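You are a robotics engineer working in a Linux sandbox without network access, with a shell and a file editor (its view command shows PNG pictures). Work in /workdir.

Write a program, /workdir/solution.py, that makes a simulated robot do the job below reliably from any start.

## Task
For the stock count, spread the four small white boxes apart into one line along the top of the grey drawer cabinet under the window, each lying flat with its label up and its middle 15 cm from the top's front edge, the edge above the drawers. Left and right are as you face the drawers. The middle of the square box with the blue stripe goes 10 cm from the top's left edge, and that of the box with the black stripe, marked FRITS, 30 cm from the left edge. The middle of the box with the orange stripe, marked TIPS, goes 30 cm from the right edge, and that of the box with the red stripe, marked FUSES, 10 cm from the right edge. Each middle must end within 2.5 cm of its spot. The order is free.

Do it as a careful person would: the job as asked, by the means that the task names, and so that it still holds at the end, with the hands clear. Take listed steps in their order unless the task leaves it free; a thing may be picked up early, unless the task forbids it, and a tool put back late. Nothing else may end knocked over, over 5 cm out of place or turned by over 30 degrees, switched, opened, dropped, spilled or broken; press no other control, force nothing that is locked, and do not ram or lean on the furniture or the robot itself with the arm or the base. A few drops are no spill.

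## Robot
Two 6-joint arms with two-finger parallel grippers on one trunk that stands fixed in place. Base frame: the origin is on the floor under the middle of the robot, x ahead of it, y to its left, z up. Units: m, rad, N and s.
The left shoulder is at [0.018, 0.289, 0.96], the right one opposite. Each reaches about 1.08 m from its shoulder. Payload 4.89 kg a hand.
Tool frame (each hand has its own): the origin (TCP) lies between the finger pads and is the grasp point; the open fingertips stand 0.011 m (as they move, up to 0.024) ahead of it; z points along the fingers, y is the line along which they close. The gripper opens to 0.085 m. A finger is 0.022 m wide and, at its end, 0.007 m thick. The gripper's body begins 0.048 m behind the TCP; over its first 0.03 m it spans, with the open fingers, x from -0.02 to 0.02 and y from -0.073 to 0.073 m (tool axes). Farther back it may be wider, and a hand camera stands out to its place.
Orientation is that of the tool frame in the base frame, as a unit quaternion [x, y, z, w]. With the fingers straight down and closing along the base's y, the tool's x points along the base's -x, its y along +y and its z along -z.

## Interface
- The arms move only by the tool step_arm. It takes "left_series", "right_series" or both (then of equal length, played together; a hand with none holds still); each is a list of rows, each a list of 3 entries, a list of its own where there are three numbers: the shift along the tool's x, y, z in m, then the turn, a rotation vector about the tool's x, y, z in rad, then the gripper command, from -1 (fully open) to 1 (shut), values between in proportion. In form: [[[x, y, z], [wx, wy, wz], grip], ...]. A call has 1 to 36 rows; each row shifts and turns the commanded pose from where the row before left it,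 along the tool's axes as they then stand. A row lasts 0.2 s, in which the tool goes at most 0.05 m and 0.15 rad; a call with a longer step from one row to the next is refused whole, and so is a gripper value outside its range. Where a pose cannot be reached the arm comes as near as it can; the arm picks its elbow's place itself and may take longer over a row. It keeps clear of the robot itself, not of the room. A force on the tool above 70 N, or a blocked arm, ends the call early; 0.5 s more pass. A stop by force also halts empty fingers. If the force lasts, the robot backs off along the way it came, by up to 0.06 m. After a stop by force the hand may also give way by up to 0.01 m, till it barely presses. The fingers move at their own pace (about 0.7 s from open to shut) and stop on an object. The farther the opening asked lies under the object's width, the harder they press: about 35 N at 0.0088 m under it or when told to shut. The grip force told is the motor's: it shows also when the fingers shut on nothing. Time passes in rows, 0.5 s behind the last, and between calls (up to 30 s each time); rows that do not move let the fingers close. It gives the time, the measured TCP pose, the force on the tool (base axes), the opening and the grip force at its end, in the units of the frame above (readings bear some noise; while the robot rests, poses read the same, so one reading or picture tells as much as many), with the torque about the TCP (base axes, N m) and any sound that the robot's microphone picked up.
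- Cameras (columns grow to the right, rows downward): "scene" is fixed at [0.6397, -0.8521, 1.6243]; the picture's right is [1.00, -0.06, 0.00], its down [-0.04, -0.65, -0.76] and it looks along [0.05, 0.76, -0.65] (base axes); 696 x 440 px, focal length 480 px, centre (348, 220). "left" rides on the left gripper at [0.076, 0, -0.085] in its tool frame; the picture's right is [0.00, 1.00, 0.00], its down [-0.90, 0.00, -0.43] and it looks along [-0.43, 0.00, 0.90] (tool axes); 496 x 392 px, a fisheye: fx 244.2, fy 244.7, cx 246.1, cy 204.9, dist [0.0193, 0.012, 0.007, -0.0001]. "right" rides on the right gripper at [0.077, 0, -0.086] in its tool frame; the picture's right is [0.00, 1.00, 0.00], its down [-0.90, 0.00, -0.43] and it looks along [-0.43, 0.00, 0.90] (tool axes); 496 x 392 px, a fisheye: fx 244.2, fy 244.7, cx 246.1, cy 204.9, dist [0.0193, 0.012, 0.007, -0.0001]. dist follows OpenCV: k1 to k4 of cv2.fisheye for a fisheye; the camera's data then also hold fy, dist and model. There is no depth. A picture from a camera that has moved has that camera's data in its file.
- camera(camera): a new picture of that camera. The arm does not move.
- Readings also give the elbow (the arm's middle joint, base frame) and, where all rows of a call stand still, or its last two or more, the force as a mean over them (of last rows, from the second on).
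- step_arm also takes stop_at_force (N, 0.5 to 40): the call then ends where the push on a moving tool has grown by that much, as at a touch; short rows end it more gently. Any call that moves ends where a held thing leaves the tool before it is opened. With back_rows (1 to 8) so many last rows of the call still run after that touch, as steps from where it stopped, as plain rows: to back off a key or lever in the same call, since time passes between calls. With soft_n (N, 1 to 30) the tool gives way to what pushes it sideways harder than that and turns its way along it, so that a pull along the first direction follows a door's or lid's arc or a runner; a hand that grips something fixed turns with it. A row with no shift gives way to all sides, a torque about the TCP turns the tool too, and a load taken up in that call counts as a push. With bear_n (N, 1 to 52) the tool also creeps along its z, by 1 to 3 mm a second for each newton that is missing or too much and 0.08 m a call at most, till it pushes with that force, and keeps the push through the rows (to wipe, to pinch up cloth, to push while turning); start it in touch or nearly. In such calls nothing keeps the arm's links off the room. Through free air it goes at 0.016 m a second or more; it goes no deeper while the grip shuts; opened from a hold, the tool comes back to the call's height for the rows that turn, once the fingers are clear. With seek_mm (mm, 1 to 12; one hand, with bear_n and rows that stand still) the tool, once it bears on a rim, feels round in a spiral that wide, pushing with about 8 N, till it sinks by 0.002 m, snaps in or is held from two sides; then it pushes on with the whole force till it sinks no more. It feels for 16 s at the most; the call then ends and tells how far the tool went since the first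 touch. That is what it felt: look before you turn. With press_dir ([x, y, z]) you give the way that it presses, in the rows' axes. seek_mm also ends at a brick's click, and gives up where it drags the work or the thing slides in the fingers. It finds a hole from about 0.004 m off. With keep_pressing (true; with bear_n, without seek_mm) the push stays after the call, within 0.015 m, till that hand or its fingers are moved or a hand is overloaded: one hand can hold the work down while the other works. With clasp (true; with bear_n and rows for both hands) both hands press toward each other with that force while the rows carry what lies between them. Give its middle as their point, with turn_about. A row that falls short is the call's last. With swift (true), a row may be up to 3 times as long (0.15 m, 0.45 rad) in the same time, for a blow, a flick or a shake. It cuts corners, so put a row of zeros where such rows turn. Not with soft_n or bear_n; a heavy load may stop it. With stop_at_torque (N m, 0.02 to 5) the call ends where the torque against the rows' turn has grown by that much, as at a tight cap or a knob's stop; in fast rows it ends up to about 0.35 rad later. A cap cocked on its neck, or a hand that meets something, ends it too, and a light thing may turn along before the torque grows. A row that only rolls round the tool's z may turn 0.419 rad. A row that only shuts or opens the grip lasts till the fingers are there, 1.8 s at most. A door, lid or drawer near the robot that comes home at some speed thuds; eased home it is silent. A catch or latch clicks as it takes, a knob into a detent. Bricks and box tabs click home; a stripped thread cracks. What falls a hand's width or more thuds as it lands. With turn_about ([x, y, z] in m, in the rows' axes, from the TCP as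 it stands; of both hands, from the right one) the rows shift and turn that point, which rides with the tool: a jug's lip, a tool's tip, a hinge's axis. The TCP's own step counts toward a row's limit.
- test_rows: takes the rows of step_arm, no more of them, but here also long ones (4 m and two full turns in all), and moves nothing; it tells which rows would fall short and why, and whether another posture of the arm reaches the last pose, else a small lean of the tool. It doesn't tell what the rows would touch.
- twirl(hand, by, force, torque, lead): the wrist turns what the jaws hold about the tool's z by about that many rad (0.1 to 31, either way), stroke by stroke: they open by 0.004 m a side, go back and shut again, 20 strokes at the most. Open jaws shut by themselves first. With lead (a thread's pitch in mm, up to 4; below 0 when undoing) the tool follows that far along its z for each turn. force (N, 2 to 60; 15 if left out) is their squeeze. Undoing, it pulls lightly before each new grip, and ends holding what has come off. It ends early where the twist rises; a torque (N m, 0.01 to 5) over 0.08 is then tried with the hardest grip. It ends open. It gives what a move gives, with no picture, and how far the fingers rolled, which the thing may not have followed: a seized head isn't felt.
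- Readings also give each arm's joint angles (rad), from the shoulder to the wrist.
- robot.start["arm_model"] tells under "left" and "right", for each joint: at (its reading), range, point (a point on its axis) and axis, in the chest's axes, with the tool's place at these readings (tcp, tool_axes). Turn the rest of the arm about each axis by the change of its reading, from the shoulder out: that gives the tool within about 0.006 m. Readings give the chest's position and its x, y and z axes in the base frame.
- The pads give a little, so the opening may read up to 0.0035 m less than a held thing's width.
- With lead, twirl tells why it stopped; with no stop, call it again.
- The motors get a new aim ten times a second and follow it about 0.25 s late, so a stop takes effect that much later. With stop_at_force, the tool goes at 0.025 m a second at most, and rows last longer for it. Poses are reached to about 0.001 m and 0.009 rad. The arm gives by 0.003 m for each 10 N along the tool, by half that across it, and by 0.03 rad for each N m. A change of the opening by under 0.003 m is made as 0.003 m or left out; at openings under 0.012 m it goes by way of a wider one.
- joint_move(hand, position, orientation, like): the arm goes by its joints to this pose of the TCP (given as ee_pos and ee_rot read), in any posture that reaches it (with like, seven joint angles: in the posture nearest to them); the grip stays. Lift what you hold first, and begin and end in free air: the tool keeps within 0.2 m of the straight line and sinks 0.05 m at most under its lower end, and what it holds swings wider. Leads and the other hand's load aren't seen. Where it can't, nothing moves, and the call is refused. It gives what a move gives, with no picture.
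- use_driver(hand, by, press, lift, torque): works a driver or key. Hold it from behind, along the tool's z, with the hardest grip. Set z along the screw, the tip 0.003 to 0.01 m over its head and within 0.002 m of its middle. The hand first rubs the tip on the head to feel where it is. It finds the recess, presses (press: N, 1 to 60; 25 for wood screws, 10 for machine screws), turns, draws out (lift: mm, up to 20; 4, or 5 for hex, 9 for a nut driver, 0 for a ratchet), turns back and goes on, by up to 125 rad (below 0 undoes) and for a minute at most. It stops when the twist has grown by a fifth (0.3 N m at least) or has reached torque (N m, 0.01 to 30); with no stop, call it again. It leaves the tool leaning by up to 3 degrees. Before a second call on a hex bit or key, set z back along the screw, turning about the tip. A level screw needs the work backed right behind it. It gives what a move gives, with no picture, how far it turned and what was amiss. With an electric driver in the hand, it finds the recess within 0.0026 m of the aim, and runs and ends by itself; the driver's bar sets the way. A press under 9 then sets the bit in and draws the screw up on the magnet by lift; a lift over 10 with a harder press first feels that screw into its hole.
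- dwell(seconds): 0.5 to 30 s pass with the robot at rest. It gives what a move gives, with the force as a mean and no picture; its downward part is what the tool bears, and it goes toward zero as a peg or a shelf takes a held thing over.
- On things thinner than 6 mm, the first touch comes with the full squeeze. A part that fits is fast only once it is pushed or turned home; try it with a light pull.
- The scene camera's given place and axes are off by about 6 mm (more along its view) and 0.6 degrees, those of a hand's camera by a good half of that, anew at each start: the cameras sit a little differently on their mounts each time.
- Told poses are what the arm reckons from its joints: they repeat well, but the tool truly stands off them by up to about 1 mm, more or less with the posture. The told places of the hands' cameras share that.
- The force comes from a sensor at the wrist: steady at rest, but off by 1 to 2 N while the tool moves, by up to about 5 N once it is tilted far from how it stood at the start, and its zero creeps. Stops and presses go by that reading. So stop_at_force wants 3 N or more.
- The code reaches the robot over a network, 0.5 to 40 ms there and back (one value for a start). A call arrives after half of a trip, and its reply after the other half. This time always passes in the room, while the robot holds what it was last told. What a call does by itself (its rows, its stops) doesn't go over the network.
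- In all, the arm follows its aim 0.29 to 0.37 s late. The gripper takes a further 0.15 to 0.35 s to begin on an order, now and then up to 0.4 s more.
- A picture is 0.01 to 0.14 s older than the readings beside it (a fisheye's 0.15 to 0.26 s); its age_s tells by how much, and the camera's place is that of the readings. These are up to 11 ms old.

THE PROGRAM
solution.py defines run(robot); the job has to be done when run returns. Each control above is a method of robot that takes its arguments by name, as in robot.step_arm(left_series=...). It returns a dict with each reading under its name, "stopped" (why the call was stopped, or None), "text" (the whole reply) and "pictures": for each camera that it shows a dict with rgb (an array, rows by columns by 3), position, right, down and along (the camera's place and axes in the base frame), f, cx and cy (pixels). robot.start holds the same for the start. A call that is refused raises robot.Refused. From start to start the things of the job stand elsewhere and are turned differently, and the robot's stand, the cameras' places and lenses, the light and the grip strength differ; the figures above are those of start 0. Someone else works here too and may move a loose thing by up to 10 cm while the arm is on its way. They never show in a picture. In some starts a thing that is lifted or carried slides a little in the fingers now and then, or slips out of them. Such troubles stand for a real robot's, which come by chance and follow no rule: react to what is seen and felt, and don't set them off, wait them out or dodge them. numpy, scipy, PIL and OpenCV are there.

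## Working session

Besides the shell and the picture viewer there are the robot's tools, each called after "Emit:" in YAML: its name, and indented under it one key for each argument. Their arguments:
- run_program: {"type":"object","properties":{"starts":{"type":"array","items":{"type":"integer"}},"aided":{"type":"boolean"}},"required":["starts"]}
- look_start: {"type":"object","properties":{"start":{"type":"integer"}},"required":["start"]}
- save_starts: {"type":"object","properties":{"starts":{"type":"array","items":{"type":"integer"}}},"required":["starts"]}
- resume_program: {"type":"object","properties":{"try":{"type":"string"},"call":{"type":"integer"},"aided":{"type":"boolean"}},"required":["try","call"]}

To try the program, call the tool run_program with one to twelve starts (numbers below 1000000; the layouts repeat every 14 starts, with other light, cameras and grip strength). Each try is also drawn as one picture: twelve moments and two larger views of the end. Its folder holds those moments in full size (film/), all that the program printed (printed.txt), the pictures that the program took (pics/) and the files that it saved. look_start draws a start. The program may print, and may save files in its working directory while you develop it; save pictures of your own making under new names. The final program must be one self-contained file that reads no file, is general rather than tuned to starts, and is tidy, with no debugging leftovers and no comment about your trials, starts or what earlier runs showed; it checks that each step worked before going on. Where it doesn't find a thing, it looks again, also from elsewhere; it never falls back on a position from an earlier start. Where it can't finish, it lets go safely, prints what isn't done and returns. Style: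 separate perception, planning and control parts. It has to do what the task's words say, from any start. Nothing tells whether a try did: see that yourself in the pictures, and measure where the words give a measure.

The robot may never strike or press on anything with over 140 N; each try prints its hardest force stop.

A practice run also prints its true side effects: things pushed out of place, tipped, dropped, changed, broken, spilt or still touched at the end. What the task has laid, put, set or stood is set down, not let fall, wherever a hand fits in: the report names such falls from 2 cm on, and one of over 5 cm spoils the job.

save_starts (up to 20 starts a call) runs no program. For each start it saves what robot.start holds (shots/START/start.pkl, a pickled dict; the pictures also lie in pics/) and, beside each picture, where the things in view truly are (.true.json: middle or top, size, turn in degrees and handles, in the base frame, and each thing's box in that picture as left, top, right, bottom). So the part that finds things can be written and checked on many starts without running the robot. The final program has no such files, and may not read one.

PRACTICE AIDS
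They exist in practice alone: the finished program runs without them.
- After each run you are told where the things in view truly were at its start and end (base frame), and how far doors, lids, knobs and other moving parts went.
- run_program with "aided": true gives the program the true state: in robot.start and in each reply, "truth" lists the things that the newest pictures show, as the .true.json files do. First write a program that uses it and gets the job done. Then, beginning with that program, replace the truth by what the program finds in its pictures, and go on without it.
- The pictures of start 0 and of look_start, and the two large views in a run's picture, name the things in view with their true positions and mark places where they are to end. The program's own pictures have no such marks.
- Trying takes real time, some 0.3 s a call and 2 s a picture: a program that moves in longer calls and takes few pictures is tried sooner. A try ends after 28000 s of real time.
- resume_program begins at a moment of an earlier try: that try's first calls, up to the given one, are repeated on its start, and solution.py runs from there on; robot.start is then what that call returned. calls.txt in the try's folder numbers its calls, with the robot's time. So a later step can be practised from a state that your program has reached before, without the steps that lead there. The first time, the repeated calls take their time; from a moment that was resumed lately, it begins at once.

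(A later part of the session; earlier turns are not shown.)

```bash
cd /workdir && ls . src dev runs && cat src/a_head.py src/b1_view.py
```

```text
.:
dev
pics
runs
shots
solution.py
src
start0

dev:
a.png
b.png
data.py
geo.py
kin.py
m0.png
m1.png
m2.png
mont.py
t1.py
t2.py
t3.pkl
t3.py
t4.py
t5.py
t6.py
t7.py
tex.pkl
tex.png
tplan.py

runs:
002_start0
003_start1
004_start0
004_start3
005_start1
005_start10
005_start11
005_start12
005_start13
005_start2
005_start4
005_start5
005_start6
005_start7
005_start8
005_start9

src:
a_head.py
b1_view.py
b2_box.py
b3_label.py
c_plan.py
d_control.py
z_shim.py
"""Spread four small boxes into one line along the top of the drawer cabinet.

The program has three parts. Perception calibrates the hand cameras and finds the
cabinet top and the boxes in pictures. Planning chooses the order of the moves, the arm,
the grasp and the route. Control moves the arms and checks every step. Positions are in
the base frame and in metres, angles in radians, unless a name says otherwise.
"""
import functools
import heapq
import itertools
import math
from dataclasses import dataclass, replace

import cv2
import numpy as np
from scipy.spatial.transform import Rotation


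# --------------------------------------------------------------------------------------
# The job and the things in it
# --------------------------------------------------------------------------------------

@dataclass(frozen=True)
class Kind:
    """One of the boxes: its size, its label and where it belongs."""
    name: str
    size: tuple        # along the stripe, across the stripe, height
    stripe: tuple      # RGB
    title: tuple       # width and height of the lettering, and its offset from the middle
    edge: str          # the edge of the top that its spot is measured from
    from_edge: float


KINDS = (
    Kind("MEMBRANES", (0.07, 0.07, 0.030), (40, 90, 180), (0.059, 0.006, 0.0137), "left", 0.10),
    Kind("FRITS", (0.07, 0.05, 0.025), (50, 50, 50), (0.058, 0.014, 0.010), "left", 0.30),
    Kind("TIPS", (0.07, 0.05, 0.025), (250, 150, 45), (0.053, 0.017, 0.010), "right", 0.30),
    Kind("FUSES", (0.07, 0.05, 0.025), (220, 50, 50), (0.058, 0.012, 0.010), "right", 0.10),
)
FROM_FRONT = 0.15
TOLERANCE = 0.025
GOOD_ENOUGH = 0.010            # a box this near to its spot is left alone

TOP_WIDTH, TOP_DEPTH, TOP_HEIGHT = 0.80, 0.42, 0.93
DRAWER_LIP = 0.012             # the drawer fronts stand out this far, just under the top
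WALL_GAP = 0.012               # between the top's back edge and the wall

SIDES = ("left", "right")
FULL_OPENING = 0.085


def heading(yaw):
    return np.array([math.cos(yaw), math.sin(yaw)])


def turn(yaw):
    c, s = math.cos(yaw), math.sin(yaw)
    return np.array([[c, -s], [s, c]])


def wrap(angle, period=2 * math.pi):
    return (angle + period / 2) % period - period / 2


def lift_to(xy, z):
    """Points of the ground plan, put at height z."""
    xy = np.asarray(xy, float)
    return np.concatenate([xy, np.broadcast_to(z, xy.shape[:-1])[..., None]], axis=-1)


@dataclass(frozen=True, eq=False)
class Top:
    """The cabinet top. Its own axes run from the middle of its front edge back and left."""
    front: np.ndarray
    yaw: float

    def to_base(self, back_left):
        return self.front + np.asarray(back_left) @ turn(self.yaw).T

    def to_own(self, xy):
        return (np.asarray(xy) - self.front) @ turn(self.yaw)

    def inset(self, xy):
        """How far points lie inside the top's outline."""
        own = self.to_own(xy)
        back, left = own[..., 0], own[..., 1]
        return np.minimum(np.minimum(back, TOP_DEPTH - back), TOP_WIDTH / 2 - np.abs(left))

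    def spot(self, kind):
        """Where a box belongs; the front edge is taken at the middle of the drawers' lip."""
        left = (TOP_WIDTH / 2 - kind.from_edge) * (1 if kind.edge == "left" else -1)
        return self.to_base([FROM_FRONT - DRAWER_LIP / 2, left])


@dataclass(frozen=True, eq=False)
class Box:
    """A box lying label up; yaw is the reading direction of its label."""
    kind: Kind
    xy: np.ndarray
    yaw: float

    def distance(self, points):
        """Signed distance to the box from points in space, or in the ground plan."""
        size = self.kind.size
        out = np.abs((points[..., :2] - self.xy) @ turn(self.yaw)) - np.array(size[:2]) / 2
        if points.shape[-1] == 3:
            out = np.concatenate([out, points[..., 2:] - TOP_HEIGHT - size[2]], axis=-1)
        return np.linalg.norm(np.maximum(out, 0), axis=-1) + np.minimum(out.max(axis=-1), 0)

    def outline(self):
        ring = np.array([[1, 1], [1, 0], [1, -1], [0, -1], [-1, -1], [-1, 0], [-1, 1], [0, 1]])
        return self.xy + (ring * self.kind.size[:2] / 2) @ turn(self.yaw).T


@dataclass(frozen=True, eq=False)
class Pose:
    """A tool pose with level jaws: the fingers point down and lean out towards yaw."""
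    position: np.ndarray
    yaw: float
    lean: float

    @property
    def axes(self):
        cy, sy = math.cos(self.yaw), math.sin(self.yaw)
        cl, sl = math.cos(self.lean), math.sin(self.lean)
        return np.array([[-cy * cl, -sy, cy * sl], [-sy * cl, cy, sy * sl], [-sl, 0.0, -cl]])

    def raised(self, height):
        return replace(self, position=self.position + [0.0, 0.0, height])

    def backed(self, distance):
        return replace(self, position=self.position - distance * self.axes[:, 2])

    def towards(self, other, share):
        return Pose(self.position + share * (other.position - self.position),
                    self.yaw + share * (other.yaw - self.yaw),
                    self.lean + share * (other.lean - self.lean))


def fingertip_reach(opening):
    """How far the fingertips stand ahead of the TCP; they swing forward as they close."""
    return 0.0245 - 0.0135 * ((opening - 0.01) / 0.075) ** 2


def hand_blocks(opening):
    """The gripper as blocks in the tool frame, each a range in x, y and z."""
    tip, inner = fingertip_reach(opening), opening / 2
    blocks = [((-0.020, 0.020), (-0.073, 0.073), (-0.078, -0.048))]
    for s in (-1, 1):
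        blocks += [((-0.011, 0.011), (s * inner, s * (inner + 0.008)), (tip - 0.012, tip)),
                   ((-0.011, 0.011), (s * inner, s * (inner + 0.013)), (tip - 0.038, tip - 0.012)),
                   ((-0.018, 0.018), (s * inner * 0.6, s * (inner + 0.028)), (-0.05, tip - 0.038))]
    return blocks


def block_points(block, counts):
    spans = [np.linspace(low, high, n) for (low, high), n in zip(block, counts)]
    return np.stack(np.meshgrid(*spans), axis=-1).reshape(-1, 3)


# --------------------------------------------------------------------------------------
# Perception
# --------------------------------------------------------------------------------------

def edge_field(rgb):
    """Thin edges as vectors at twice their normal's angle, of length 1 where they are clear."""
    smooth = cv2.GaussianBlur(np.sqrt(rgb + 0.02), (0, 0), 1.0)
    dx, dy = (cv2.Sobel(smooth, cv2.CV_32F, *order, scale=1 / 8) for order in ((1, 0), (0, 1)))
    field = np.stack([(dx * dx - dy * dy).mean(axis=2), (2 * dx * dy).mean(axis=2)], axis=-1)
    energy = np.linalg.norm(field, axis=-1) + 1e-12
    crest = energy / cv2.dilate(energy, np.ones((3, 3), np.uint8))
    grain = 6 * np.median(energy) + 0.003 ** 2
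    return field * (crest / (energy + grain))[..., None]


class View:
    """A picture with its camera. A hand's view also knows what the gripper hides."""

    def __init__(self, picture, correction=(0.0, 0.0, 0.0), tool=None, opening=FULL_OPENING):
        self.picture = picture
        self.rgb = np.asarray(picture["rgb"], np.float32) / 255
        self.grey = cv2.GaussianBlur(self.rgb.mean(axis=2), (0, 0), 0.7)
        self.edges = {0: edge_field(self.rgb)}
        burnt = (self.grey > min(0.97, self.grey.max() - 0.025)).astype(np.uint8)
        self.unglared = 1 - cv2.erode(burnt, np.ones((5, 5), np.uint8)).astype(np.float32)
        self.axes = np.array([picture[key] for key in ("right", "down", "along")], float)
        self.position = np.array(picture["position"], float) + correction @ self.axes
        self.tool = tool
        self.clear = np.zeros(self.grey.shape, np.float32)
        self.clear[2:-2, 2:-2] = 1
        if tool is not None:
            rows, columns = np.indices(self.grey.shape)
            lens_rim = 1.1 * picture["f"]
            self.clear[np.hypot(columns - picture["cx"], rows - picture["cy"]) > lens_rim] = 0
            for block in hand_blocks(opening):
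                pixels = self.project(tool[0] + block_points(block, (3, 5, 3)) @ tool[1].T)
                cv2.fillConvexPoly(self.clear, cv2.convexHull(np.rint(pixels).astype(np.int32)), 0)
            self.clear = cv2.erode(self.clear, np.ones((5, 5), np.uint8))

    def project(self, points):
        p = self.picture
        x, y, z = np.moveaxis((points - self.position) @ self.axes.T, -1, 0)
        if p.get("model") == "fisheye":
            radius = np.hypot(x, y) + 1e-9
            angle = np.arctan2(radius, z)
            scale = angle * np.polyval(np.append(p["dist"][::-1], 1), angle ** 2) / radius
        else:
            scale = 1 / np.maximum(z, 1e-3)
        return np.stack([p["cx"] - 0.5 + p["f"] * scale * x,
                         p["cy"] - 0.5 + p.get("fy", p["f"]) * scale * y], axis=-1)

    def sample(self, image, points):
        """An image of this view at a two-dimensional array of points in space."""
        pixels = self.project(points).astype(np.float32)
        return cv2.remap(image, pixels, None, cv2.INTER_LINEAR, borderMode=cv2.BORDER_REPLICATE)

    def edge_support(self, lines, blur):
        """How well the picture's edges follow lines, given as rows of points in space.

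        Returns, for each piece of each line, the support, the length in pixels and
        where in the picture it lies.
        """
        if blur not in self.edges:
            self.edges[blur] = cv2.GaussianBlur(self.edges[0], (0, 0), blur) * max(1.0, blur)
        pixels = self.project(lines).astype(np.float32)
        dx, dy = np.moveaxis(np.diff(pixels, axis=-2), -1, 0)
        middles = ((pixels[..., 1:, :] + pixels[..., :-1, :]) / 2).reshape(len(lines), -1, 2)
        field = cv2.remap(self.edges[blur], middles, None, cv2.INTER_LINEAR).reshape(*dx.shape, 2)
        square = dx * dx + dy * dy + 1e-9
        along = (field[..., 0] * (dy * dy - dx * dx) - field[..., 1] * 2 * dx * dy) / square
        support = np.maximum(0, 2 * along - np.linalg.norm(field, axis=-1))
        return support, np.sqrt(square), middles

    def pixel_size(self, point):
        """The length that a pixel covers on a level plane at a point."""
        steps = self.project(point + 0.001 * np.eye(3)[:2]) - self.project(point)
        return 0.001 / math.sqrt(abs(np.linalg.det(steps)) + 1e-9)


def climb(score, start, steps, rounds):
    """Maximises a score that takes many rows of parameters at once, on shrinking grids."""
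    best, steps = np.array(start, float), np.array(steps, float)
    pattern = np.array(list(itertools.product((0, -1, 1), repeat=len(best))))
    for _ in range(rounds):
        for _ in range(6):
            scores = score(best + pattern * steps)
            index = int(np.argmax(scores))
            best = best + pattern[index] * steps
            if index == 0:
                break
        steps = steps / 2
    return best, float(scores[index])


def grid(*spans):
    return np.stack(np.meshgrid(*spans, indexing="ij"), axis=-1).reshape(-1, len(spans))


def lines_between(ends, pieces):
    """Rows of points along straight lines, each line given by its two ends."""
    ends = np.array(ends, float)
    return np.linspace(ends[:, 0], ends[:, 1], pieces + 1, axis=1)


def calibrate_hand_camera(views):
    """The camera's true place less its given one, in its own axes, from where the open
    fingers' pads show in its pictures. Returns it with the support that it finds."""
    tip, half = 0.011, 0.011
    ends = []
    for s in (-1, 1):
        inner, outer = s * 0.0433, s * 0.0505
        ends += [((half, inner, tip), (half, outer, tip)),
                 ((half, inner, tip), (-half, inner, tip)),
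                 ((-half, inner, tip), (-half, inner, tip - 0.025)),
                 ((half, outer, tip), (half, outer, tip - 0.008))]
    lines = lines_between(ends, 6)

    def score(corrections, blur):
        total = 0.0
        for view in views:
            position, axes = view.tool
            moved = position - corrections @ view.axes
            support = view.edge_support(moved[:, None, None] + lines @ axes.T, blur)[0]
            total += support.mean(axis=(1, 2)) / len(views)
        return total

    span = np.arange(-0.009, 0.0091, 0.00075)
    candidates = grid(span, span, 1.6 * span)
    rough = candidates[np.argmax(score(candidates, 1.5))]
    return climb(lambda c: score(c, 0.6), rough, [0.0004, 0.0004, 0.0008], 3)


def top_outline(front_gap=0.0):
    """Points round the top in its own axes, with the way out of it at each."""
    across = np.linspace(-1, 1, 40) * (TOP_WIDTH / 2 - 0.02)
    deep = np.linspace(0.02, TOP_DEPTH - 0.02, 30)
    points = ([(-DRAWER_LIP, v) for v in across] + [(TOP_DEPTH, v) for v in across]
              + [(u, s * TOP_WIDTH / 2) for s in (1, -1) for u in deep])
    outward = [(-1, 0)] * 40 + [(1, 0)] * 40 + [(0, 1)] * 30 + [(0, -1)] * 30
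    return np.array(points), np.array(outward, float)


def fit_top(views, near=None):
    """Lays the top's outline where the pictures turn darker outward all round it.

    Returns the top and, for the front, back, left and right edge, how clearly it shows.
    """
    points, outward = top_outline()

    def contrast(poses, gap):
        """Mean over the views that see them of the step at the outline's points."""
        cos, sin = np.cos(poses[:, 2:]), np.sin(poses[:, 2:])
        total, seen = 0.0, 0.0
        sides = []
        for s in (-1, 1):
            u, v = (points + s * gap * outward).T
            sides.append(lift_to(np.stack([poses[:, :1] + cos * u - sin * v,
                                           poses[:, 1:2] + sin * u + cos * v], -1), TOP_HEIGHT))
        for view in views:
            within, out = (view.sample(view.grey, side) for side in sides)
            clear = view.sample(view.clear, sides[0]) * view.sample(view.clear, sides[1])
            total += clear * np.tanh(2.5 * (within - out) / (within + out + 0.1))
            seen += clear
        return total, seen

    def score(poses, gap):
        return contrast(poses, gap)[0].mean(axis=1)

    if near is None:
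        poses = grid(np.arange(0.45, 0.86, 0.015), np.arange(-0.35, 0.351, 0.02),
                     np.radians(np.arange(-24, 25, 3)))
        scores = np.concatenate([score(part, 0.014) for part in np.array_split(poses, 8)])
    else:
        span = np.arange(-0.03, 0.031, 0.006)
        poses = [*near.front, near.yaw] + grid(span, span, np.radians([-3, -1.5, 0, 1.5, 3]))
        scores = score(poses, 0.007)
    pose, _ = climb(lambda p: score(p, 0.007), poses[np.argmax(scores)], [0.004, 0.004, 0.01], 2)
    pose, _ = climb(lambda p: score(p, 0.003), pose, [0.002, 0.002, 0.004], 3)
    total, seen = (np.split(a[0], [40, 80, 110]) for a in contrast(pose[None], 0.006))
    return Top(pose[:2], float(pose[2])), [t.sum() / max(n.sum(), 10) for t, n in zip(total, seen)]
```

```bash
cd /workdir && cat src/b2_box.py src/b3_label.py src/c_plan.py
```

```text
STRIPE_SHARE = 0.19            # of the label's depth
SIDE_NORMALS = np.array([[0, -1], [1, 0], [0, 1], [-1, 0]])


def box_lines(kind):
    """A box's edges in its own axes: the top, the stripe, the foot and the corners."""
    x, y, height = kind.size[0] / 2, kind.size[1] / 2, kind.size[2]
    corners = [(-x, -y), (x, -y), (x, y), (-x, y)]
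    ring = list(zip(corners, corners[1:] + corners[:1]))
    stripe = y * (2 * STRIPE_SHARE - 1)
    return lines_between([((*a, height), (*b, height)) for a, b in ring]
                         + [((-x, stripe, height), (x, stripe, height))]
                         + [((*a, 0), (*b, 0)) for a, b in ring]
                         + [((*a, 0), (*a, height)) for a in corners], 10)


def box_support(view, kind, poses, blur, raised=0.0):
    """For rows of x, y and yaw: the share of the box's visible edges that the picture
    shows, and the share of them that is in plain view. Glare counts neither way."""
    own = box_lines(kind)
    cos, sin = np.cos(poses[:, 2, None, None]), np.sin(poses[:, 2, None, None])
    x = poses[:, 0, None, None] + cos * own[..., 0] - sin * own[..., 1]
    y = poses[:, 1, None, None] + sin * own[..., 0] + cos * own[..., 1]
    lines = lift_to(np.stack([x, y], axis=-1), TOP_HEIGHT + raised + own[..., 2])
    support, length, middles = view.edge_support(lines, blur)

    dx, dy = (view.position[:2] - poses[:, :2]).T
    cos, sin = cos[:, 0, 0], sin[:, 0, 0]
    camera = np.stack([cos * dx + sin * dy, cos * dy - sin * dx], axis=-1)
    beyond = camera @ SIDE_NORMALS.T - np.abs(SIDE_NORMALS) @ kind.size[:2] / 2
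    facing = np.clip(beyond / (0.25 * (view.position[2] - TOP_HEIGHT)) - 0.3, 0, 1)
    weight = np.hstack([np.ones((len(poses), 5)), 0.5 * facing,
                        np.maximum(facing, np.roll(facing, 1, axis=1))])[..., None] * length
    clear, plain = (cv2.remap(image, middles, None, cv2.INTER_LINEAR).reshape(length.shape)
                    for image in (view.clear, view.unglared))
    whole = weight.sum(axis=(1, 2))
    in_view = (weight * clear * plain).sum(axis=(1, 2))
    shown = (weight * clear * support).sum(axis=(1, 2))
    return shown / (in_view + 0.2 * (whole - in_view)), in_view / whole


def fit_box(view, guess, reach, swing, raised=0.0):
    """Fits a box's edges near a guess. Returns the box, its support and its share in view."""
    pixel = view.pixel_size(np.append(guess.xy, TOP_HEIGHT + guess.kind.size[2]))
    step = max(0.002, reach / 8)
    span = np.arange(-reach, reach + 1e-6, step)
    turns = np.linspace(-swing, swing, 2 * math.ceil(swing / (step / 0.035)) + 1)
    poses = [*guess.xy, guess.yaw] + grid(span, span, turns)
    blur = min(3.0, max(1.0, round(0.6 * step / pixel)))
    scores = box_support(view, guess.kind, poses, blur, raised)[0]
    fits = []
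    for _ in range(3):
        pose = poses[np.argmax(scores)]
        scores[np.linalg.norm((poses - pose) * [1, 1, 0.035], axis=1) < 2.1 * step] = 0
        pose, _ = climb(lambda p: box_support(view, guess.kind, p, blur, raised)[0],
                        pose, [step / 2, step / 2, step / 0.07], 1)
        fits.append(climb(lambda p: box_support(view, guess.kind, p, 0.6, raised)[0],
                          pose, [0.0008, 0.0008, 0.02], 3))
    pose, support = max(fits, key=lambda fit: fit[1])
    in_view = float(box_support(view, guess.kind, pose[None], 0.6, raised)[1][0])
    return Box(guess.kind, pose[:2], wrap(float(pose[2]))), support, in_view


CELL = 0.002                   # pixel size of the flattened pictures that labels are sought in
LABEL_MARGIN = 0.003


def colour_features(rgb):
    """Brightness and two amplified colour differences."""
    return rgb @ np.array([[1 / 3, 1.0, 0.5], [1 / 3, -1.0, 0.5], [1 / 3, 0.0, -1.0]], np.float32)


def lettering(text, width, height):
    """Ink coverage of a word in bold capitals, fitted to a size in pixels."""
    letters = []
    for letter in text:
        sheet = np.zeros((120, 120), np.uint8)
        cv2.putText(sheet, letter, (20, 95), cv2.FONT_HERSHEY_SIMPLEX, 3, 255, 11, cv2.LINE_AA)
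        x, y, w, h = cv2.boundingRect(sheet)
        letters.append(cv2.resize(sheet[y:y + h, x - 3:x + w + 3], (w + 6, 70)))
    word = np.hstack(letters)[:, 3:-3]
    return cv2.resize(word, (width, height), interpolation=cv2.INTER_AREA) / np.float32(255)


@functools.cache
def label_template(kind):
    """A drawing of a box's label with a grey margin, as colour features."""
    def dots(length):
        return round(length * 8 / CELL)

    columns, rows, margin = dots(kind.size[0]), dots(kind.size[1]), dots(LABEL_MARGIN)
    label = np.ones((rows, columns, 3), np.float32)
    label[round(rows * (1 - STRIPE_SHARE)):] = np.array(kind.stripe) / 255
    width, height, offset = (dots(length) for length in kind.title)
    top, left = (rows - height) // 2 - offset, (columns - width) // 2
    ink = lettering(kind.name, width, height)
    label[top:top + height, left:left + width] -= 0.7 * ink[..., None]
    label = np.pad(label, ((margin, margin), (margin, margin), (0, 0)), constant_values=0.7)
    small = cv2.resize(label, None, fx=1 / 8, fy=1 / 8, interpolation=cv2.INTER_AREA)
    features = colour_features(cv2.GaussianBlur(small, (0, 0), 0.7))
    return features - features.mean(axis=(0, 1))


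def flatten(view, centre, yaw, shape, height):
    """The view on a level plane round a point, seen from above with yaw to the right:
    its colour features, where it is clear, and the place of each pixel."""
    rows, columns = shape
    own = np.stack(np.meshgrid(np.arange(2 * columns) - columns + 0.5,
                               rows - 0.5 - np.arange(2 * rows)), axis=-1) * CELL / 2
    points = lift_to(centre + own @ turn(yaw).T, TOP_HEIGHT + height)
    rgb, clear, places = (cv2.resize(image, (columns, rows), interpolation=cv2.INTER_AREA)
                          for image in (view.sample(view.rgb, points),
                                        view.sample(view.clear, points), points))
    return colour_features(cv2.GaussianBlur(rgb, (0, 0), 0.5)), clear, places[..., :2]


def label_likeness(view, box):
    """Correlation of the picture with the box's label at its place."""
    template = label_template(box.kind)
    seen, clear, _ = flatten(view, box.xy, box.yaw, template.shape[:2], box.kind.size[2])
    if clear.mean() < 0.6:
        return 0.0
    seen, template = (a[clear > 0.5] - a[clear > 0.5].mean(axis=0) for a in (seen, template))
    return float((seen * template).sum() / math.sqrt((template ** 2).sum()
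                                                     * ((seen ** 2).sum() + 2e-4 * len(seen))))


def label_candidates(view, top, kinds, count=3):
    """The places on the top that look most like each label."""
    shape = (round((TOP_DEPTH + 0.08) / CELL), round((TOP_WIDTH + 0.08) / CELL))
    middle, plane_yaw = top.to_base([TOP_DEPTH / 2, 0.0]), top.yaw - math.pi / 2
    plane, _, places = flatten(view, middle, plane_yaw, shape, 0.027)
    side = math.ceil(math.hypot(*shape))
    outside = top.inset(places) < 0.01
    best = {kind: np.zeros(shape, np.float32) for kind in kinds}
    yaws = {kind: np.zeros(shape) for kind in kinds}
    for degrees in range(0, 90, 10):
        warp = cv2.getRotationMatrix2D(((shape[1] - 1) / 2, (shape[0] - 1) / 2), -degrees, 1)
        warp[:, 2] += (side - shape[1]) / 2, (side - shape[0]) / 2
        turned = cv2.warpAffine(plane, warp, (side, side), borderMode=cv2.BORDER_REPLICATE)
        for kind, quarter in itertools.product(kinds, range(4)):
            template = np.ascontiguousarray(np.rot90(label_template(kind), quarter))
            scores = cv2.matchTemplate(turned, template, cv2.TM_CCOEFF_NORMED)
            back = warp.copy()
            back[:, 2] -= (np.array(template.shape[1::-1]) - 1) / 2
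            scores = cv2.warpAffine(scores, back, shape[::-1],
                                    flags=cv2.INTER_LINEAR | cv2.WARP_INVERSE_MAP)
            yaws[kind][scores > best[kind]] = plane_yaw + math.radians(degrees + 90 * quarter)
            best[kind] = np.maximum(best[kind], scores)
    candidates = []
    for kind in kinds:
        scores = np.where(outside, 0, best[kind])
        for _ in range(count):
            peak = np.unravel_index(np.argmax(scores), shape)
            if scores[peak] < 0.4:
                break
            candidates.append(Box(kind, places[peak], wrap(yaws[kind][peak])))
            scores[np.linalg.norm(places - places[peak], axis=-1) < 0.025] = 0
    return candidates


# --------------------------------------------------------------------------------------
# Planning
# --------------------------------------------------------------------------------------

LEANS = np.radians([0, 12, 20, 27, 33, 40])   # the back of the top is reached only by leaning
TIP_CLEARANCE = 0.0035         # fingertips over the top
JAW_PLAY = 0.014               # opening beyond the box's width
HOVER = 0.065                  # back along the fingers, where the hand looks before and after
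CARRY_HEIGHT = 0.040           # just over the other boxes
CAMERA_BLOCK = ((0.060, 0.095), (-0.016, 0.016), (-0.110, -0.078))


class Reach:
    """Which tool poses an arm can take with its elbow still a little bent."""

    LEAST_BEND = 0.42
    MOST_ROLL = math.radians(115)

    def __init__(self, start, side):
        model = start["arm_model"][side]
        point = np.array(model["point"]) + start["chest position"]
        across = np.array(model["axis"][1])

        def in_plane(a, b):
            return np.linalg.norm(np.cross(point[b] - point[a], across))

        self.base = point[0]
        self.offset = float((point[5] - point[0]) @ across)
        self.span = (in_plane(1, 3) + in_plane(3, 4)) * math.cos(self.LEAST_BEND / 2)
        self.wrist = float(abs((point[6] - point[5]) @ model["axis"][5]))
        flange = np.array(model["tcp"]) + start["chest position"] - point[5]
        self.tool = float(flange @ model["tool_axes"][2])

    def spare(self, pose):
        """How much farther the arm could stretch at this pose; below zero it is out of reach."""
        sl = math.sin(pose.lean)
        zx, zy, zz = math.cos(pose.yaw) * sl, math.sin(pose.yaw) * sl, -math.cos(pose.lean)
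        x, y, z = (pose.position - self.base).tolist()
        x, y, z = x - self.tool * zx, y - self.tool * zy, z - self.tool * zz
        radial = math.sqrt(max(x * x + y * y - self.offset ** 2, 1e-6))
        pan = math.atan2(y, x) - math.atan2(self.offset, radial)
        if abs(pose.yaw - pan) > self.MOST_ROLL:
            return -1.0
        pitch = math.atan2(zx * math.cos(pan) + zy * math.sin(pan), -zz)
        return self.span - math.hypot(radial - self.wrist * math.cos(pitch),
                                      z - self.wrist * math.sin(pitch))


@dataclass(frozen=True)
class Grasp:
    """How a hand holds a box, relative to the box."""
    side: str
    quarter: int       # quarter turns from the box's yaw to the tool's
    lean: float
    shift: float       # off the middle, along the gripped faces

    def width(self, kind):
        return kind.size[1 - self.quarter % 2]

    def opening(self, kind):
        return min(self.width(kind) + JAW_PLAY, FULL_OPENING)

    def pose(self, box):
        yaw = wrap(box.yaw + self.quarter * math.pi / 2)
        height = (TIP_CLEARANCE + fingertip_reach(self.width(box.kind) - 0.003)
                  * math.cos(self.lean) + 0.011 * math.sin(self.lean))
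        pads_ahead = (height - 0.6 * box.kind.size[2]) * math.tan(self.lean)
        xy = box.xy + (self.shift - pads_ahead) * heading(yaw)
        return Pose(np.append(xy, TOP_HEIGHT + height), yaw, self.lean)


@dataclass(frozen=True, eq=False)
class Move:
    """Carrying one box; cost counts in plain moves."""
    source: Box
    target: Box
    grasp: Grasp
    via: np.ndarray
    cost: float

    def carry_poses(self):
        start = self.grasp.pose(self.source).raised(CARRY_HEIGHT)
        end = self.grasp.pose(self.target).raised(CARRY_HEIGHT)
        first = np.linalg.norm(self.via - self.source.xy)
        share = first / (first + np.linalg.norm(self.target.xy - self.via) + 1e-9)
        middle = start.towards(end, share)
        detour = self.via - (self.source.xy + share * (self.target.xy - self.source.xy))
        return [start, replace(middle, position=middle.position + np.append(detour, 0)), end]


class Planner:
    """Finds a short sequence of moves, with boxes set aside where they are in the way."""

    def __init__(self, top, reaches):
        self.top = top
        self.reaches = reaches
        self.hands = {}
        self.vias = top.to_base(list(itertools.product(np.arange(0.08, 0.33, 0.03),
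                                                       np.arange(-0.28, 0.29, 0.04))))
        self.lay_bys = top.to_base([(0.14, -0.2), (0.14, 0.2), (0.14, 0.0), (0.24, -0.2),
                                    (0.24, 0.2), (0.24, -0.08), (0.24, 0.08), (0.09, 0.0)])

    def error(self, box):
        return float(np.linalg.norm(box.xy - self.top.spot(box.kind)))

    def hand_clearance(self, grasp, box, others):
        """The least gap between the open hand at a box and the other boxes or the wall."""
        opening = grasp.opening(box.kind)
        if opening not in self.hands:
            blocks = hand_blocks(opening) + [CAMERA_BLOCK]
            self.hands[opening] = np.vstack([block_points(b, (5, 2, 3)) for b in blocks])
        pose = grasp.pose(box)
        points = pose.position + self.hands[opening] @ pose.axes.T
        gap = TOP_DEPTH + WALL_GAP - 0.008 - self.top.to_own(points[:, :2])[:, 0].max()
        for other in others:
            if np.linalg.norm(other.xy - box.xy) < 0.19:
                gap = min(gap, other.distance(points).min())
        return gap

    def stance_cost(self, grasp, box, others):
        """The risk of having the hand at a box in this grasp; infinite if it cannot be."""
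        pose, reach = grasp.pose(box), self.reaches[grasp.side]
        if min(reach.spare(pose.raised(CARRY_HEIGHT)), reach.spare(pose.backed(HOVER))) < 0:
            return math.inf
        gap = self.hand_clearance(grasp, box, others)
        if gap < 0.001:
            return math.inf
        return 1.5 * max(0.0, 1 - gap / 0.009) ** 2 + 0.04 * abs(pose.yaw - self.top.yaw)

    def grasps(self, box, others):
        """The possible grasps with their costs, cheapest first."""
        found = []
        for side, quarter, lean in itertools.product(SIDES, range(4), LEANS):
            for shift in (0.0, -0.008, 0.008):
                grasp = Grasp(side, quarter, float(lean), shift)
                cost = self.stance_cost(grasp, box, others)
                if cost < math.inf:
                    narrow = 0.1 * (grasp.width(box.kind) > 0.06)
                    found.append((cost + narrow + 2.5 * lean ** 4 + 15 * abs(shift), grasp))
                    if cost < 0.12:
                        break
        return sorted(found, key=lambda item: item[0])

    def routes(self, box, end, others):
        """Via points with their costs, cheapest first. Passing over a box or near the
        top's rim costs most: a box that slips there does not land flat on the top."""
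        vias = np.vstack([(box.xy + end) / 2, self.vias])
        share = np.linspace(0.04, 0.96, 12)[:, None, None]
        radius = 0.5 * math.hypot(*box.kind.size[:2])
        cost = 0.0
        for terminal in (box.xy, end):
            points = terminal + share * (vias - terminal)
            risk = np.maximum(0, 1 - self.top.inset(points) / (radius + 0.04))
            for other in others:
                risk += np.clip(1 - other.distance(points) / radius, 0, 1)
            cost += np.linalg.norm(vias - terminal, axis=1) * (0.6 + 18 * risk.mean(axis=0))
        return [(cost[i], vias[i]) for i in np.argsort(cost)[:25]]

    def best_move(self, box, end, others, grasps):
        """The cheapest way to bring a box to the point end, or None."""
        if not grasps or any(other.distance(end) < 0.045 for other in others):
            return None
        routes = self.routes(box, end, others)
        best = None
        for grasp_cost, grasp in grasps:
            if best and 1 + grasp_cost + routes[0][0] >= best.cost:
                break
            reach = self.reaches[grasp.side]
            for degrees in (0, 90, -90, 30, -30, 55, -55):
                yaw = self.top.yaw + math.radians(degrees) - grasp.quarter * math.pi / 2
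                target = Box(box.kind, end, wrap(yaw))
                cost = 1 + grasp_cost + 0.15 * (degrees % 90 != 0)
                if best and cost + routes[0][0] >= best.cost:
                    continue
                cost += self.stance_cost(grasp, target, others)
                if cost == math.inf or not self.has_room(target, others):
                    continue
                for route_cost, via in routes:
                    move = Move(box, target, grasp, via, cost + route_cost)
                    if best and move.cost >= best.cost:
                        break
                    a, b, c = move.carry_poses()
                    if all(reach.spare(p) > -0.003 for p in (b, a.towards(b, 0.5), b.towards(c, 0.5))):
                        best = move
                        break
        return best

    @staticmethod
    def has_room(box, others):
        return all(min(other.distance(box.outline()).min(), box.distance(other.outline()).min())
                   > 0.012 for other in others)

    def plan(self, boxes, budget=400):
        """Moves that bring all boxes to their spots, else those that get the farthest.

        A best-first search; a move is worked out only when its turn in the queue comes.
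        """
        def open_kinds(layout):
            return [kind for kind, box in layout.items() if self.error(box) > GOOD_ENOUGH]

        def expand(layout, moves, cost):
            grasps, left = {}, open_kinds(layout)
            for kind in left:
                ends = [(self.top.spot(kind), len(left) - 1)]
                ends += [(xy, len(left)) for xy in self.lay_bys
                         if np.linalg.norm(xy - layout[kind].xy) > 0.03]
                for end, remaining in ends:
                    guess = cost + 1.1 + 0.6 * np.linalg.norm(end - layout[kind].xy)
                    heapq.heappush(queue, (guess + 1.8 * remaining, next(serial), cost, moves,
                                           layout, (kind, end, grasps)))

        queue, serial = [], itertools.count()
        farthest = (len(open_kinds(boxes)), [])
        expand(boxes, [], 0.0)
        while queue and budget:
            _, _, cost, moves, layout, pending = heapq.heappop(queue)
            if pending is None:
                if not open_kinds(layout):
                    return moves
                expand(layout, moves, cost)
                continue
            kind, end, grasps = pending
            others = [box for k, box in layout.items() if k != kind]
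            if kind not in grasps:
                grasps[kind] = self.grasps(layout[kind], others)
            move = self.best_move(layout[kind], end, others, grasps[kind])
            if move:
                budget -= 1
                layout, moves, cost = {**layout, kind: move.target}, moves + [move], cost + move.cost
                remaining = len(open_kinds(layout))
                if remaining < farthest[0]:
                    farthest = (remaining, moves)
                heapq.heappush(queue, (cost + 1.8 * remaining, next(serial), cost, moves,
                                       layout, None))
        return farthest[1]
```

```bash
cd /workdir && cat src/d_control.py src/z_shim.py dev/data.py dev/t7.py dev/t3.py
```

```text
# --------------------------------------------------------------------------------------
# Control
# --------------------------------------------------------------------------------------

TRAVEL_HEIGHT = 0.085          # an empty hand's TCP over the top
TOUCH_FORCE = 4.0
SQUEEZE = 0.010                # the opening asked lies this far under the box's width


class Trouble(Exception):
    """The job cannot be taken further."""


class Arms:
    """Moves the two hands through poses and keeps their latest readings."""

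    def __init__(self, robot):
        self.robot = robot
        self.readings = dict(robot.start)
        self.asked = {side: FULL_OPENING for side in SIDES}

    def frame(self, side):
        return (np.array(self.readings[f"{side}_ee_pos"], float),
                Rotation.from_quat(self.readings[f"{side}_ee_rot"]).as_matrix())

    def pose(self, side):
        position, axes = self.frame(side)
        yaw = math.atan2(-axes[0, 1], axes[1, 1])
        return Pose(position, yaw, math.atan2(axes[:2, 2] @ heading(yaw), -axes[2, 2]))

    def opening(self, side):
        return self.readings[f"{side}_grip_width"]

    def rows(self, side, path, stride):
        position, axes = self.frame(side)
        grip = 1 - 2 * self.asked[side] / FULL_OPENING
        rows, previous = [], self.pose(side)
        for pose in path:
            swing = Rotation.from_matrix(axes.T @ pose.axes).magnitude()
            count = math.ceil(max(np.linalg.norm(pose.position - position) / stride,
                                  swing / min(0.12, 4 * stride + 0.02), 1))
            for i in range(1, count + 1):
                step = previous.towards(pose, i / count)
                rows.append([(axes.T @ (step.position - position)).tolist(),
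                             Rotation.from_matrix(axes.T @ step.axes).as_rotvec().tolist(), grip])
                position, axes = step.position, step.axes
            previous = pose
        return rows

    def follow(self, paths, stride=0.04, settle=2, **options):
        """Takes each hand through its list of poses. Returns why it was stopped, or None."""
        series = {side: self.rows(side, path, stride) for side, path in paths.items()}
        length = max(len(rows) for rows in series.values()) + settle
        for side, rows in series.items():
            still = [[0.0] * 3, [0.0] * 3, 1 - 2 * self.asked[side] / FULL_OPENING]
            rows += [still] * (length - len(rows))
        for first in range(0, length, 36):
            part = {f"{side}_series": rows[first:first + 36] for side, rows in series.items()}
            reply = self.robot.step_arm(**part, **options)
            self.readings.update(reply)
            if reply["stopped"]:
                return reply["stopped"]
        return None

    def set_opening(self, side, opening):
        self.asked[side] = opening
        self.follow({side: []}, settle=3)

    def is_at(self, side, pose, within=0.003):
        position, axes = self.frame(side)
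        return (np.linalg.norm(position - pose.position) < within
                and Rotation.from_matrix(axes.T @ pose.axes).magnitude() < 12 * within)

    def travel(self, goals, opening=FULL_OPENING):
        """Brings empty hands to their poses, passing well over the boxes."""
        level = TOP_HEIGHT + TRAVEL_HEIGHT

        def above(pose):
            return pose.backed(max(0.0, level - pose.position[2]) / math.cos(pose.lean))

        low = {side: [above(self.pose(side))] for side in goals
               if self.pose(side).position[2] < level - 0.015}
        if low:
            self.follow(low, stride=0.03, settle=0)
        for side in goals:
            self.asked[side] = opening
        self.follow({side: [above(goal), goal] if goal.position[2] < level else [goal]
                     for side, goal in goals.items()})
        astray = {side: [goal] for side, goal in goals.items() if not self.is_at(side, goal)}
        if astray:
            self.follow(astray, stride=0.02)
        return all(self.is_at(side, goal, 0.006) for side, goal in goals.items())


class Job:
    """Looks, plans and moves box after box until a fresh look finds them all in place."""

    def __init__(self, robot):
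        self.robot = robot
        self.arms = Arms(robot)
        self.reaches = {side: Reach(robot.start, side) for side in SIDES}
        self.top = self.planner = None
        self.boxes = {}

    def look(self, camera):
        return self.robot.camera(camera=camera)

    def rest_pose(self, side):
        return Pose(self.reaches[side].base + [0.40, 0.0, 0.24], 0.0, 0.0)

    def survey_pose(self, side):
        xy = self.top.to_base([0.10, 0.17 if side == "left" else -0.17])
        return Pose(np.append(xy, TOP_HEIGHT + 0.25), self.top.yaw, math.radians(13))

    def see(self, reply):
        for t in reply["truth"]:
            for k in KINDS:
                if t["name"][:4].upper() == k.name[:4]:
                    self.boxes[k] = Box(k, np.array(t["centre"][:2]), math.radians(t["yaw"]))
                    self.z[k] = t["centre"][2], t["tilt"]

    def survey(self):
        self.look("scene")
        self.arms.travel({side: self.survey_pose(side) for side in SIDES})
        for camera in SIDES:
            self.see(self.look(camera))

    def carry_out(self, move):
        kind, grasp, side = move.source.kind, move.grasp, move.grasp.side
        arms = self.arms
        other = SIDES[1 - SIDES.index(side)]
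        if not arms.is_at(other, self.rest_pose(other), 0.05):
            arms.travel({other: self.rest_pose(other)})
        print("move", kind.name, grasp, move.cost)
        ok = arms.travel({side: grasp.pose(move.source).backed(HOVER)}, grasp.opening(kind))
        self.see(self.look(side))
        if not ok or np.linalg.norm(self.boxes[kind].xy - move.source.xy) > 0.008:
            print("moved", ok, self.boxes[kind].xy - move.source.xy)
            return False
        move = replace(move, source=self.boxes[kind])
        pose = grasp.pose(move.source)
        arms.follow({side: [pose.backed(0.04)]}, stride=0.02, settle=1)
        stop = arms.follow({side: [pose]}, stride=0.005, stop_at_force=5.0)
        self.see(self.look(side))
        if stop or np.linalg.norm(self.boxes[kind].xy - move.source.xy) > 0.005:
            print("descent", stop, self.boxes[kind].xy - move.source.xy)
            return False
        arms.set_opening(side, grasp.width(kind) - SQUEEZE)
        print("grip", arms.opening(side), arms.readings[side + "_gripper_force"], arms.readings[side + "_wrist_force"])
        poses = move.carry_poses()
        stop = arms.follow({side: poses[:1]}, stride=0.015, settle=0)
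        stop = stop or arms.follow({side: poses[1:]}, stride=0.025)
        print("carried", stop, arms.opening(side))
        self.see(self.look(side))
        print("in hand", (self.boxes[kind].xy - move.target.xy).round(4), self.z[kind], round(math.degrees(wrap(self.boxes[kind].yaw - move.target.yaw)), 1))
        if stop or arms.opening(side) < grasp.width(kind) - 0.006:
            print("LOST", arms.readings["text"])
            return False
        pose = grasp.pose(move.target)
        arms.follow({side: [pose.raised(0.022)]}, stride=0.01, settle=0)
        stop = arms.follow({side: [pose.raised(-0.0015)]}, stride=0.0025, stop_at_force=TOUCH_FORCE)
        print("down", stop, (arms.pose(side).position - pose.position).round(4), arms.readings[side + "_wrist_force"])
        arms.set_opening(side, grasp.opening(kind))
        arms.follow({side: [arms.pose(side).backed(HOVER)]}, stride=0.02)
        self.see(self.look(side))
        print("placed", (self.boxes[kind].xy - move.target.xy).round(4), self.z[kind])
        return np.linalg.norm(self.boxes[kind].xy - move.target.xy) < 0.01

    def do(self):
        self.z = {}
        t = [x for x in self.robot.start["truth"] if "top" in x][0]["top"]
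        self.top = Top(np.array([t[0] - 0.2, t[1]]), 0.0)
        self.planner = Planner(self.top, self.reaches)
        self.see(self.robot.start)
        self.survey()
        for _ in range(6):
            moves = self.planner.plan(self.boxes)
            if not moves:
                break
            for move in moves:
                if not self.carry_out(move):
                    break
            self.survey()
        self.arms.travel({side: self.rest_pose(side) for side in SIDES})
        self.look("scene")


def run(robot):
    Job(robot).do()


_run = run
def run(robot):
    import pickle
    log = [dict(robot.start)]
    last = dict(robot.start)
    class Spy:
        start = robot.start
        Refused = robot.Refused
        def step_arm(self, **k):
            r = robot.step_arm(**k); last.update(r); return r
        def camera(self, **k):
            r = robot.camera(**k)
            log.append({**{a: b for a, b in last.items() if a not in ("text", "arm_model")}, **r})
            return r
        def __getattr__(self, n):
            return getattr(robot, n)
    import contextlib
    try:
        with open('out.txt','w') as f, contextlib.redirect_stdout(f):
            _run(Spy())
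    finally:
        pickle.dump(log, open("log.pkl", "wb"))
import pickle,glob,time,os
SRC=''.join(open('src/'+f).read() for f in sorted(os.listdir('src')) if f[0] in 'ab')
exec(SRC)
from dev.mont import mont
def frame(r,h): return np.array(r[h+'_ee_pos'],float),Rotation.from_quat(r[h+'_ee_rot']).as_matrix()
def view(r,c,cor=None):
    if c=='scene': return View(r['pictures'][c])
    return View(r['pictures'][c],np.zeros(3) if cor is None else cor[c],frame(r,c),r[c+'_grip_width'])
def truth(r):
    return {k:(Box(k,np.array(t['centre'][:2]),np.radians(t['yaw'])),t['centre'][2]-k.size[2]/2-0.93,t['tilt']) for t in r['truth'] for k in KINDS if t['name'][:4].upper()==k.name[:4]}
def ttop(r):
    t=[x for x in r['truth'] if 'top' in x][0]['top']; return Top(np.array([t[0]-0.2,t[1]]),0.0)
def runs(pat='runs/00[45]_*'):
    for d in sorted(glob.glob(pat),key=lambda d:int(d.split('start')[1])):
        yield d,pickle.load(open(d+'/log.pkl','rb'))
def cal(log):
    return {h:calibrate_hand_camera([view(r,h) for r in log[:4] if h in r['pictures']])[0] for h in SIDES}
from dev.data import *
import json
np.set_printoptions(precision=1,suppress=True,linewidth=200)
cv2.setNumThreads(1)
def job(a):
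    tag,r,c,cor,T,tr=a
    v=view(r,c,cor);out=[]
    t=time.time();C=label_candidates(v,T,KINDS);t=time.time()-t
    for b in C:
        f,s,iv=fit_box(v,b,0.006,0.12)
        tb=tr[b.kind];ok=np.linalg.norm(f.xy-tb.xy)<0.022 and abs(wrap(f.yaw-tb.yaw))<0.15
        out.append((tag,c,b.kind.name,ok,label_likeness(v,b),label_likeness(v,f),s,iv,*(f.xy-tb.xy)*1000,np.degrees(wrap(f.yaw-tb.yaw)),t,max(label_likeness(v,replace(f,kind=k)) for k in KINDS if k!=b.kind)))
    return out
J=[]
for d,log in runs():
    cor=cal(log);T=ttop(log[0]);tr={k:x[0] for k,x in truth(log[0]).items()}
    for r in log[1:4]: J.append((d[-7:],r,list(r['pictures'])[0],cor,T,tr))
from multiprocessing import Pool
A=sum(Pool(2).map(job,J),[])
print('time',np.mean([a[11] for a in A]))
for c in (('scene',),SIDES):
    G=np.array([a[4:] for a in A if a[1] in c and a[3]]);B=np.array([a[4:] for a in A if a[1] in c and not a[3]])
    print(c,len(G),'of',14*4*len(c),'bad',len(B))
    for n,X in (('good',G),('bad',B)):
        print(n,'like',100*np.percentile(X[:,1],[0,5,20,50,90,100]),'sup',100*np.percentile(X[:,2],[0,5,20,50,90,100]),'margin',100*np.percentile(X[:,1]-X[:,8],[0,5,20,50,90,100]))
    print('err',np.median(G[:,4:7],0),np.percentile(abs(G[:,4:7]),[90,100],0).ravel())
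for a in A:
    if (not a[3] and a[5]>0.55 and a[5]>a[12]) or (a[3] and (a[5]<0.55 or a[5]<a[12])): print(a[:4],100*np.array(a[4:8]),np.array(a[8:11]),round(a[12],2))
from dev.data import *
import sys
np.set_printoptions(precision=1,suppress=True,linewidth=200)
rng=np.random.default_rng(0)
ALL=[]
for d,log in runs():
    o=''
    for h in SIDES:
        a,sa=calibrate_hand_camera([view(log[0],h)]);b,sb=calibrate_hand_camera([view(r,h) for r in log[1:4] if h in r['pictures']])
        o+=f'{a*1000}{sa:.2f} {b*1000}{sb:.2f} | '
    cor=cal(log);print(d[-7:],o)
    for i,r in enumerate(log[1:],1):
        c=list(r['pictures'])[0]
        if c=='scene': continue
        v=view(r,c,cor);p,R=v.tool
        for k,(b,dz,tilt) in truth(r).items():
            rel=R.T@(np.append(b.xy,0.945+dz)-p)
            typ='survey' if p[2]>1.1 else 'hover' if abs(rel[2]-0.08)<0.02 and np.hypot(*rel[:2])<0.02 else 'grasp' if np.linalg.norm(rel)<0.03 and dz<0.005 else None
            if typ is None: continue
            g=Box(k,b.xy+rng.uniform(-.012,.012,2),b.yaw+rng.uniform(-.1,.1))
            t=time.time();f,s,iv=fit_box(v,g,0.02,0.15);t=time.time()-t
            e=(f.xy-b.xy)@turn(math.atan2(-R[0,1],R[1,1]))*1000
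            a=rng.uniform(0,6.28);w=Box(k,b.xy+heading(a)*rng.uniform(.04,.1),b.yaw)
            fw,sw,ivw=fit_box(v,w,0.02,0.15)
            if np.linalg.norm(fw.xy-b.xy)<0.005: sw=0
            ALL.append((typ,d[-7:],i,k.name,*e,np.degrees(wrap(f.yaw-b.yaw)),s,iv,sw,ivw,t))
pickle.dump(ALL,open('dev/t3.pkl','wb'))
for typ in ('survey','hover','grasp'):
    A=[a for a in ALL if a[0]==typ];X=np.array([a[4:] for a in A])
    print(typ,len(A),'med',np.median(X[:,:3],0),'p90',np.percentile(abs(X[:,:3]),90,0),'sup%',100*np.percentile(X[:,3],[0,2,10,50]),'wrong%',100*np.percentile(X[:,5],[50,90,98,100]),X[:,-1].mean())
    n=0
    for a in A:
        if (np.hypot(a[4],a[5])>(8 if typ=='survey' else 4) or abs(a[6])>4) and (typ!='survey' or a[8]>.5) and n<12: n+=1;print('   ',a[1:4],np.array(a[4:7]),100*np.array(a[7:9]))
```

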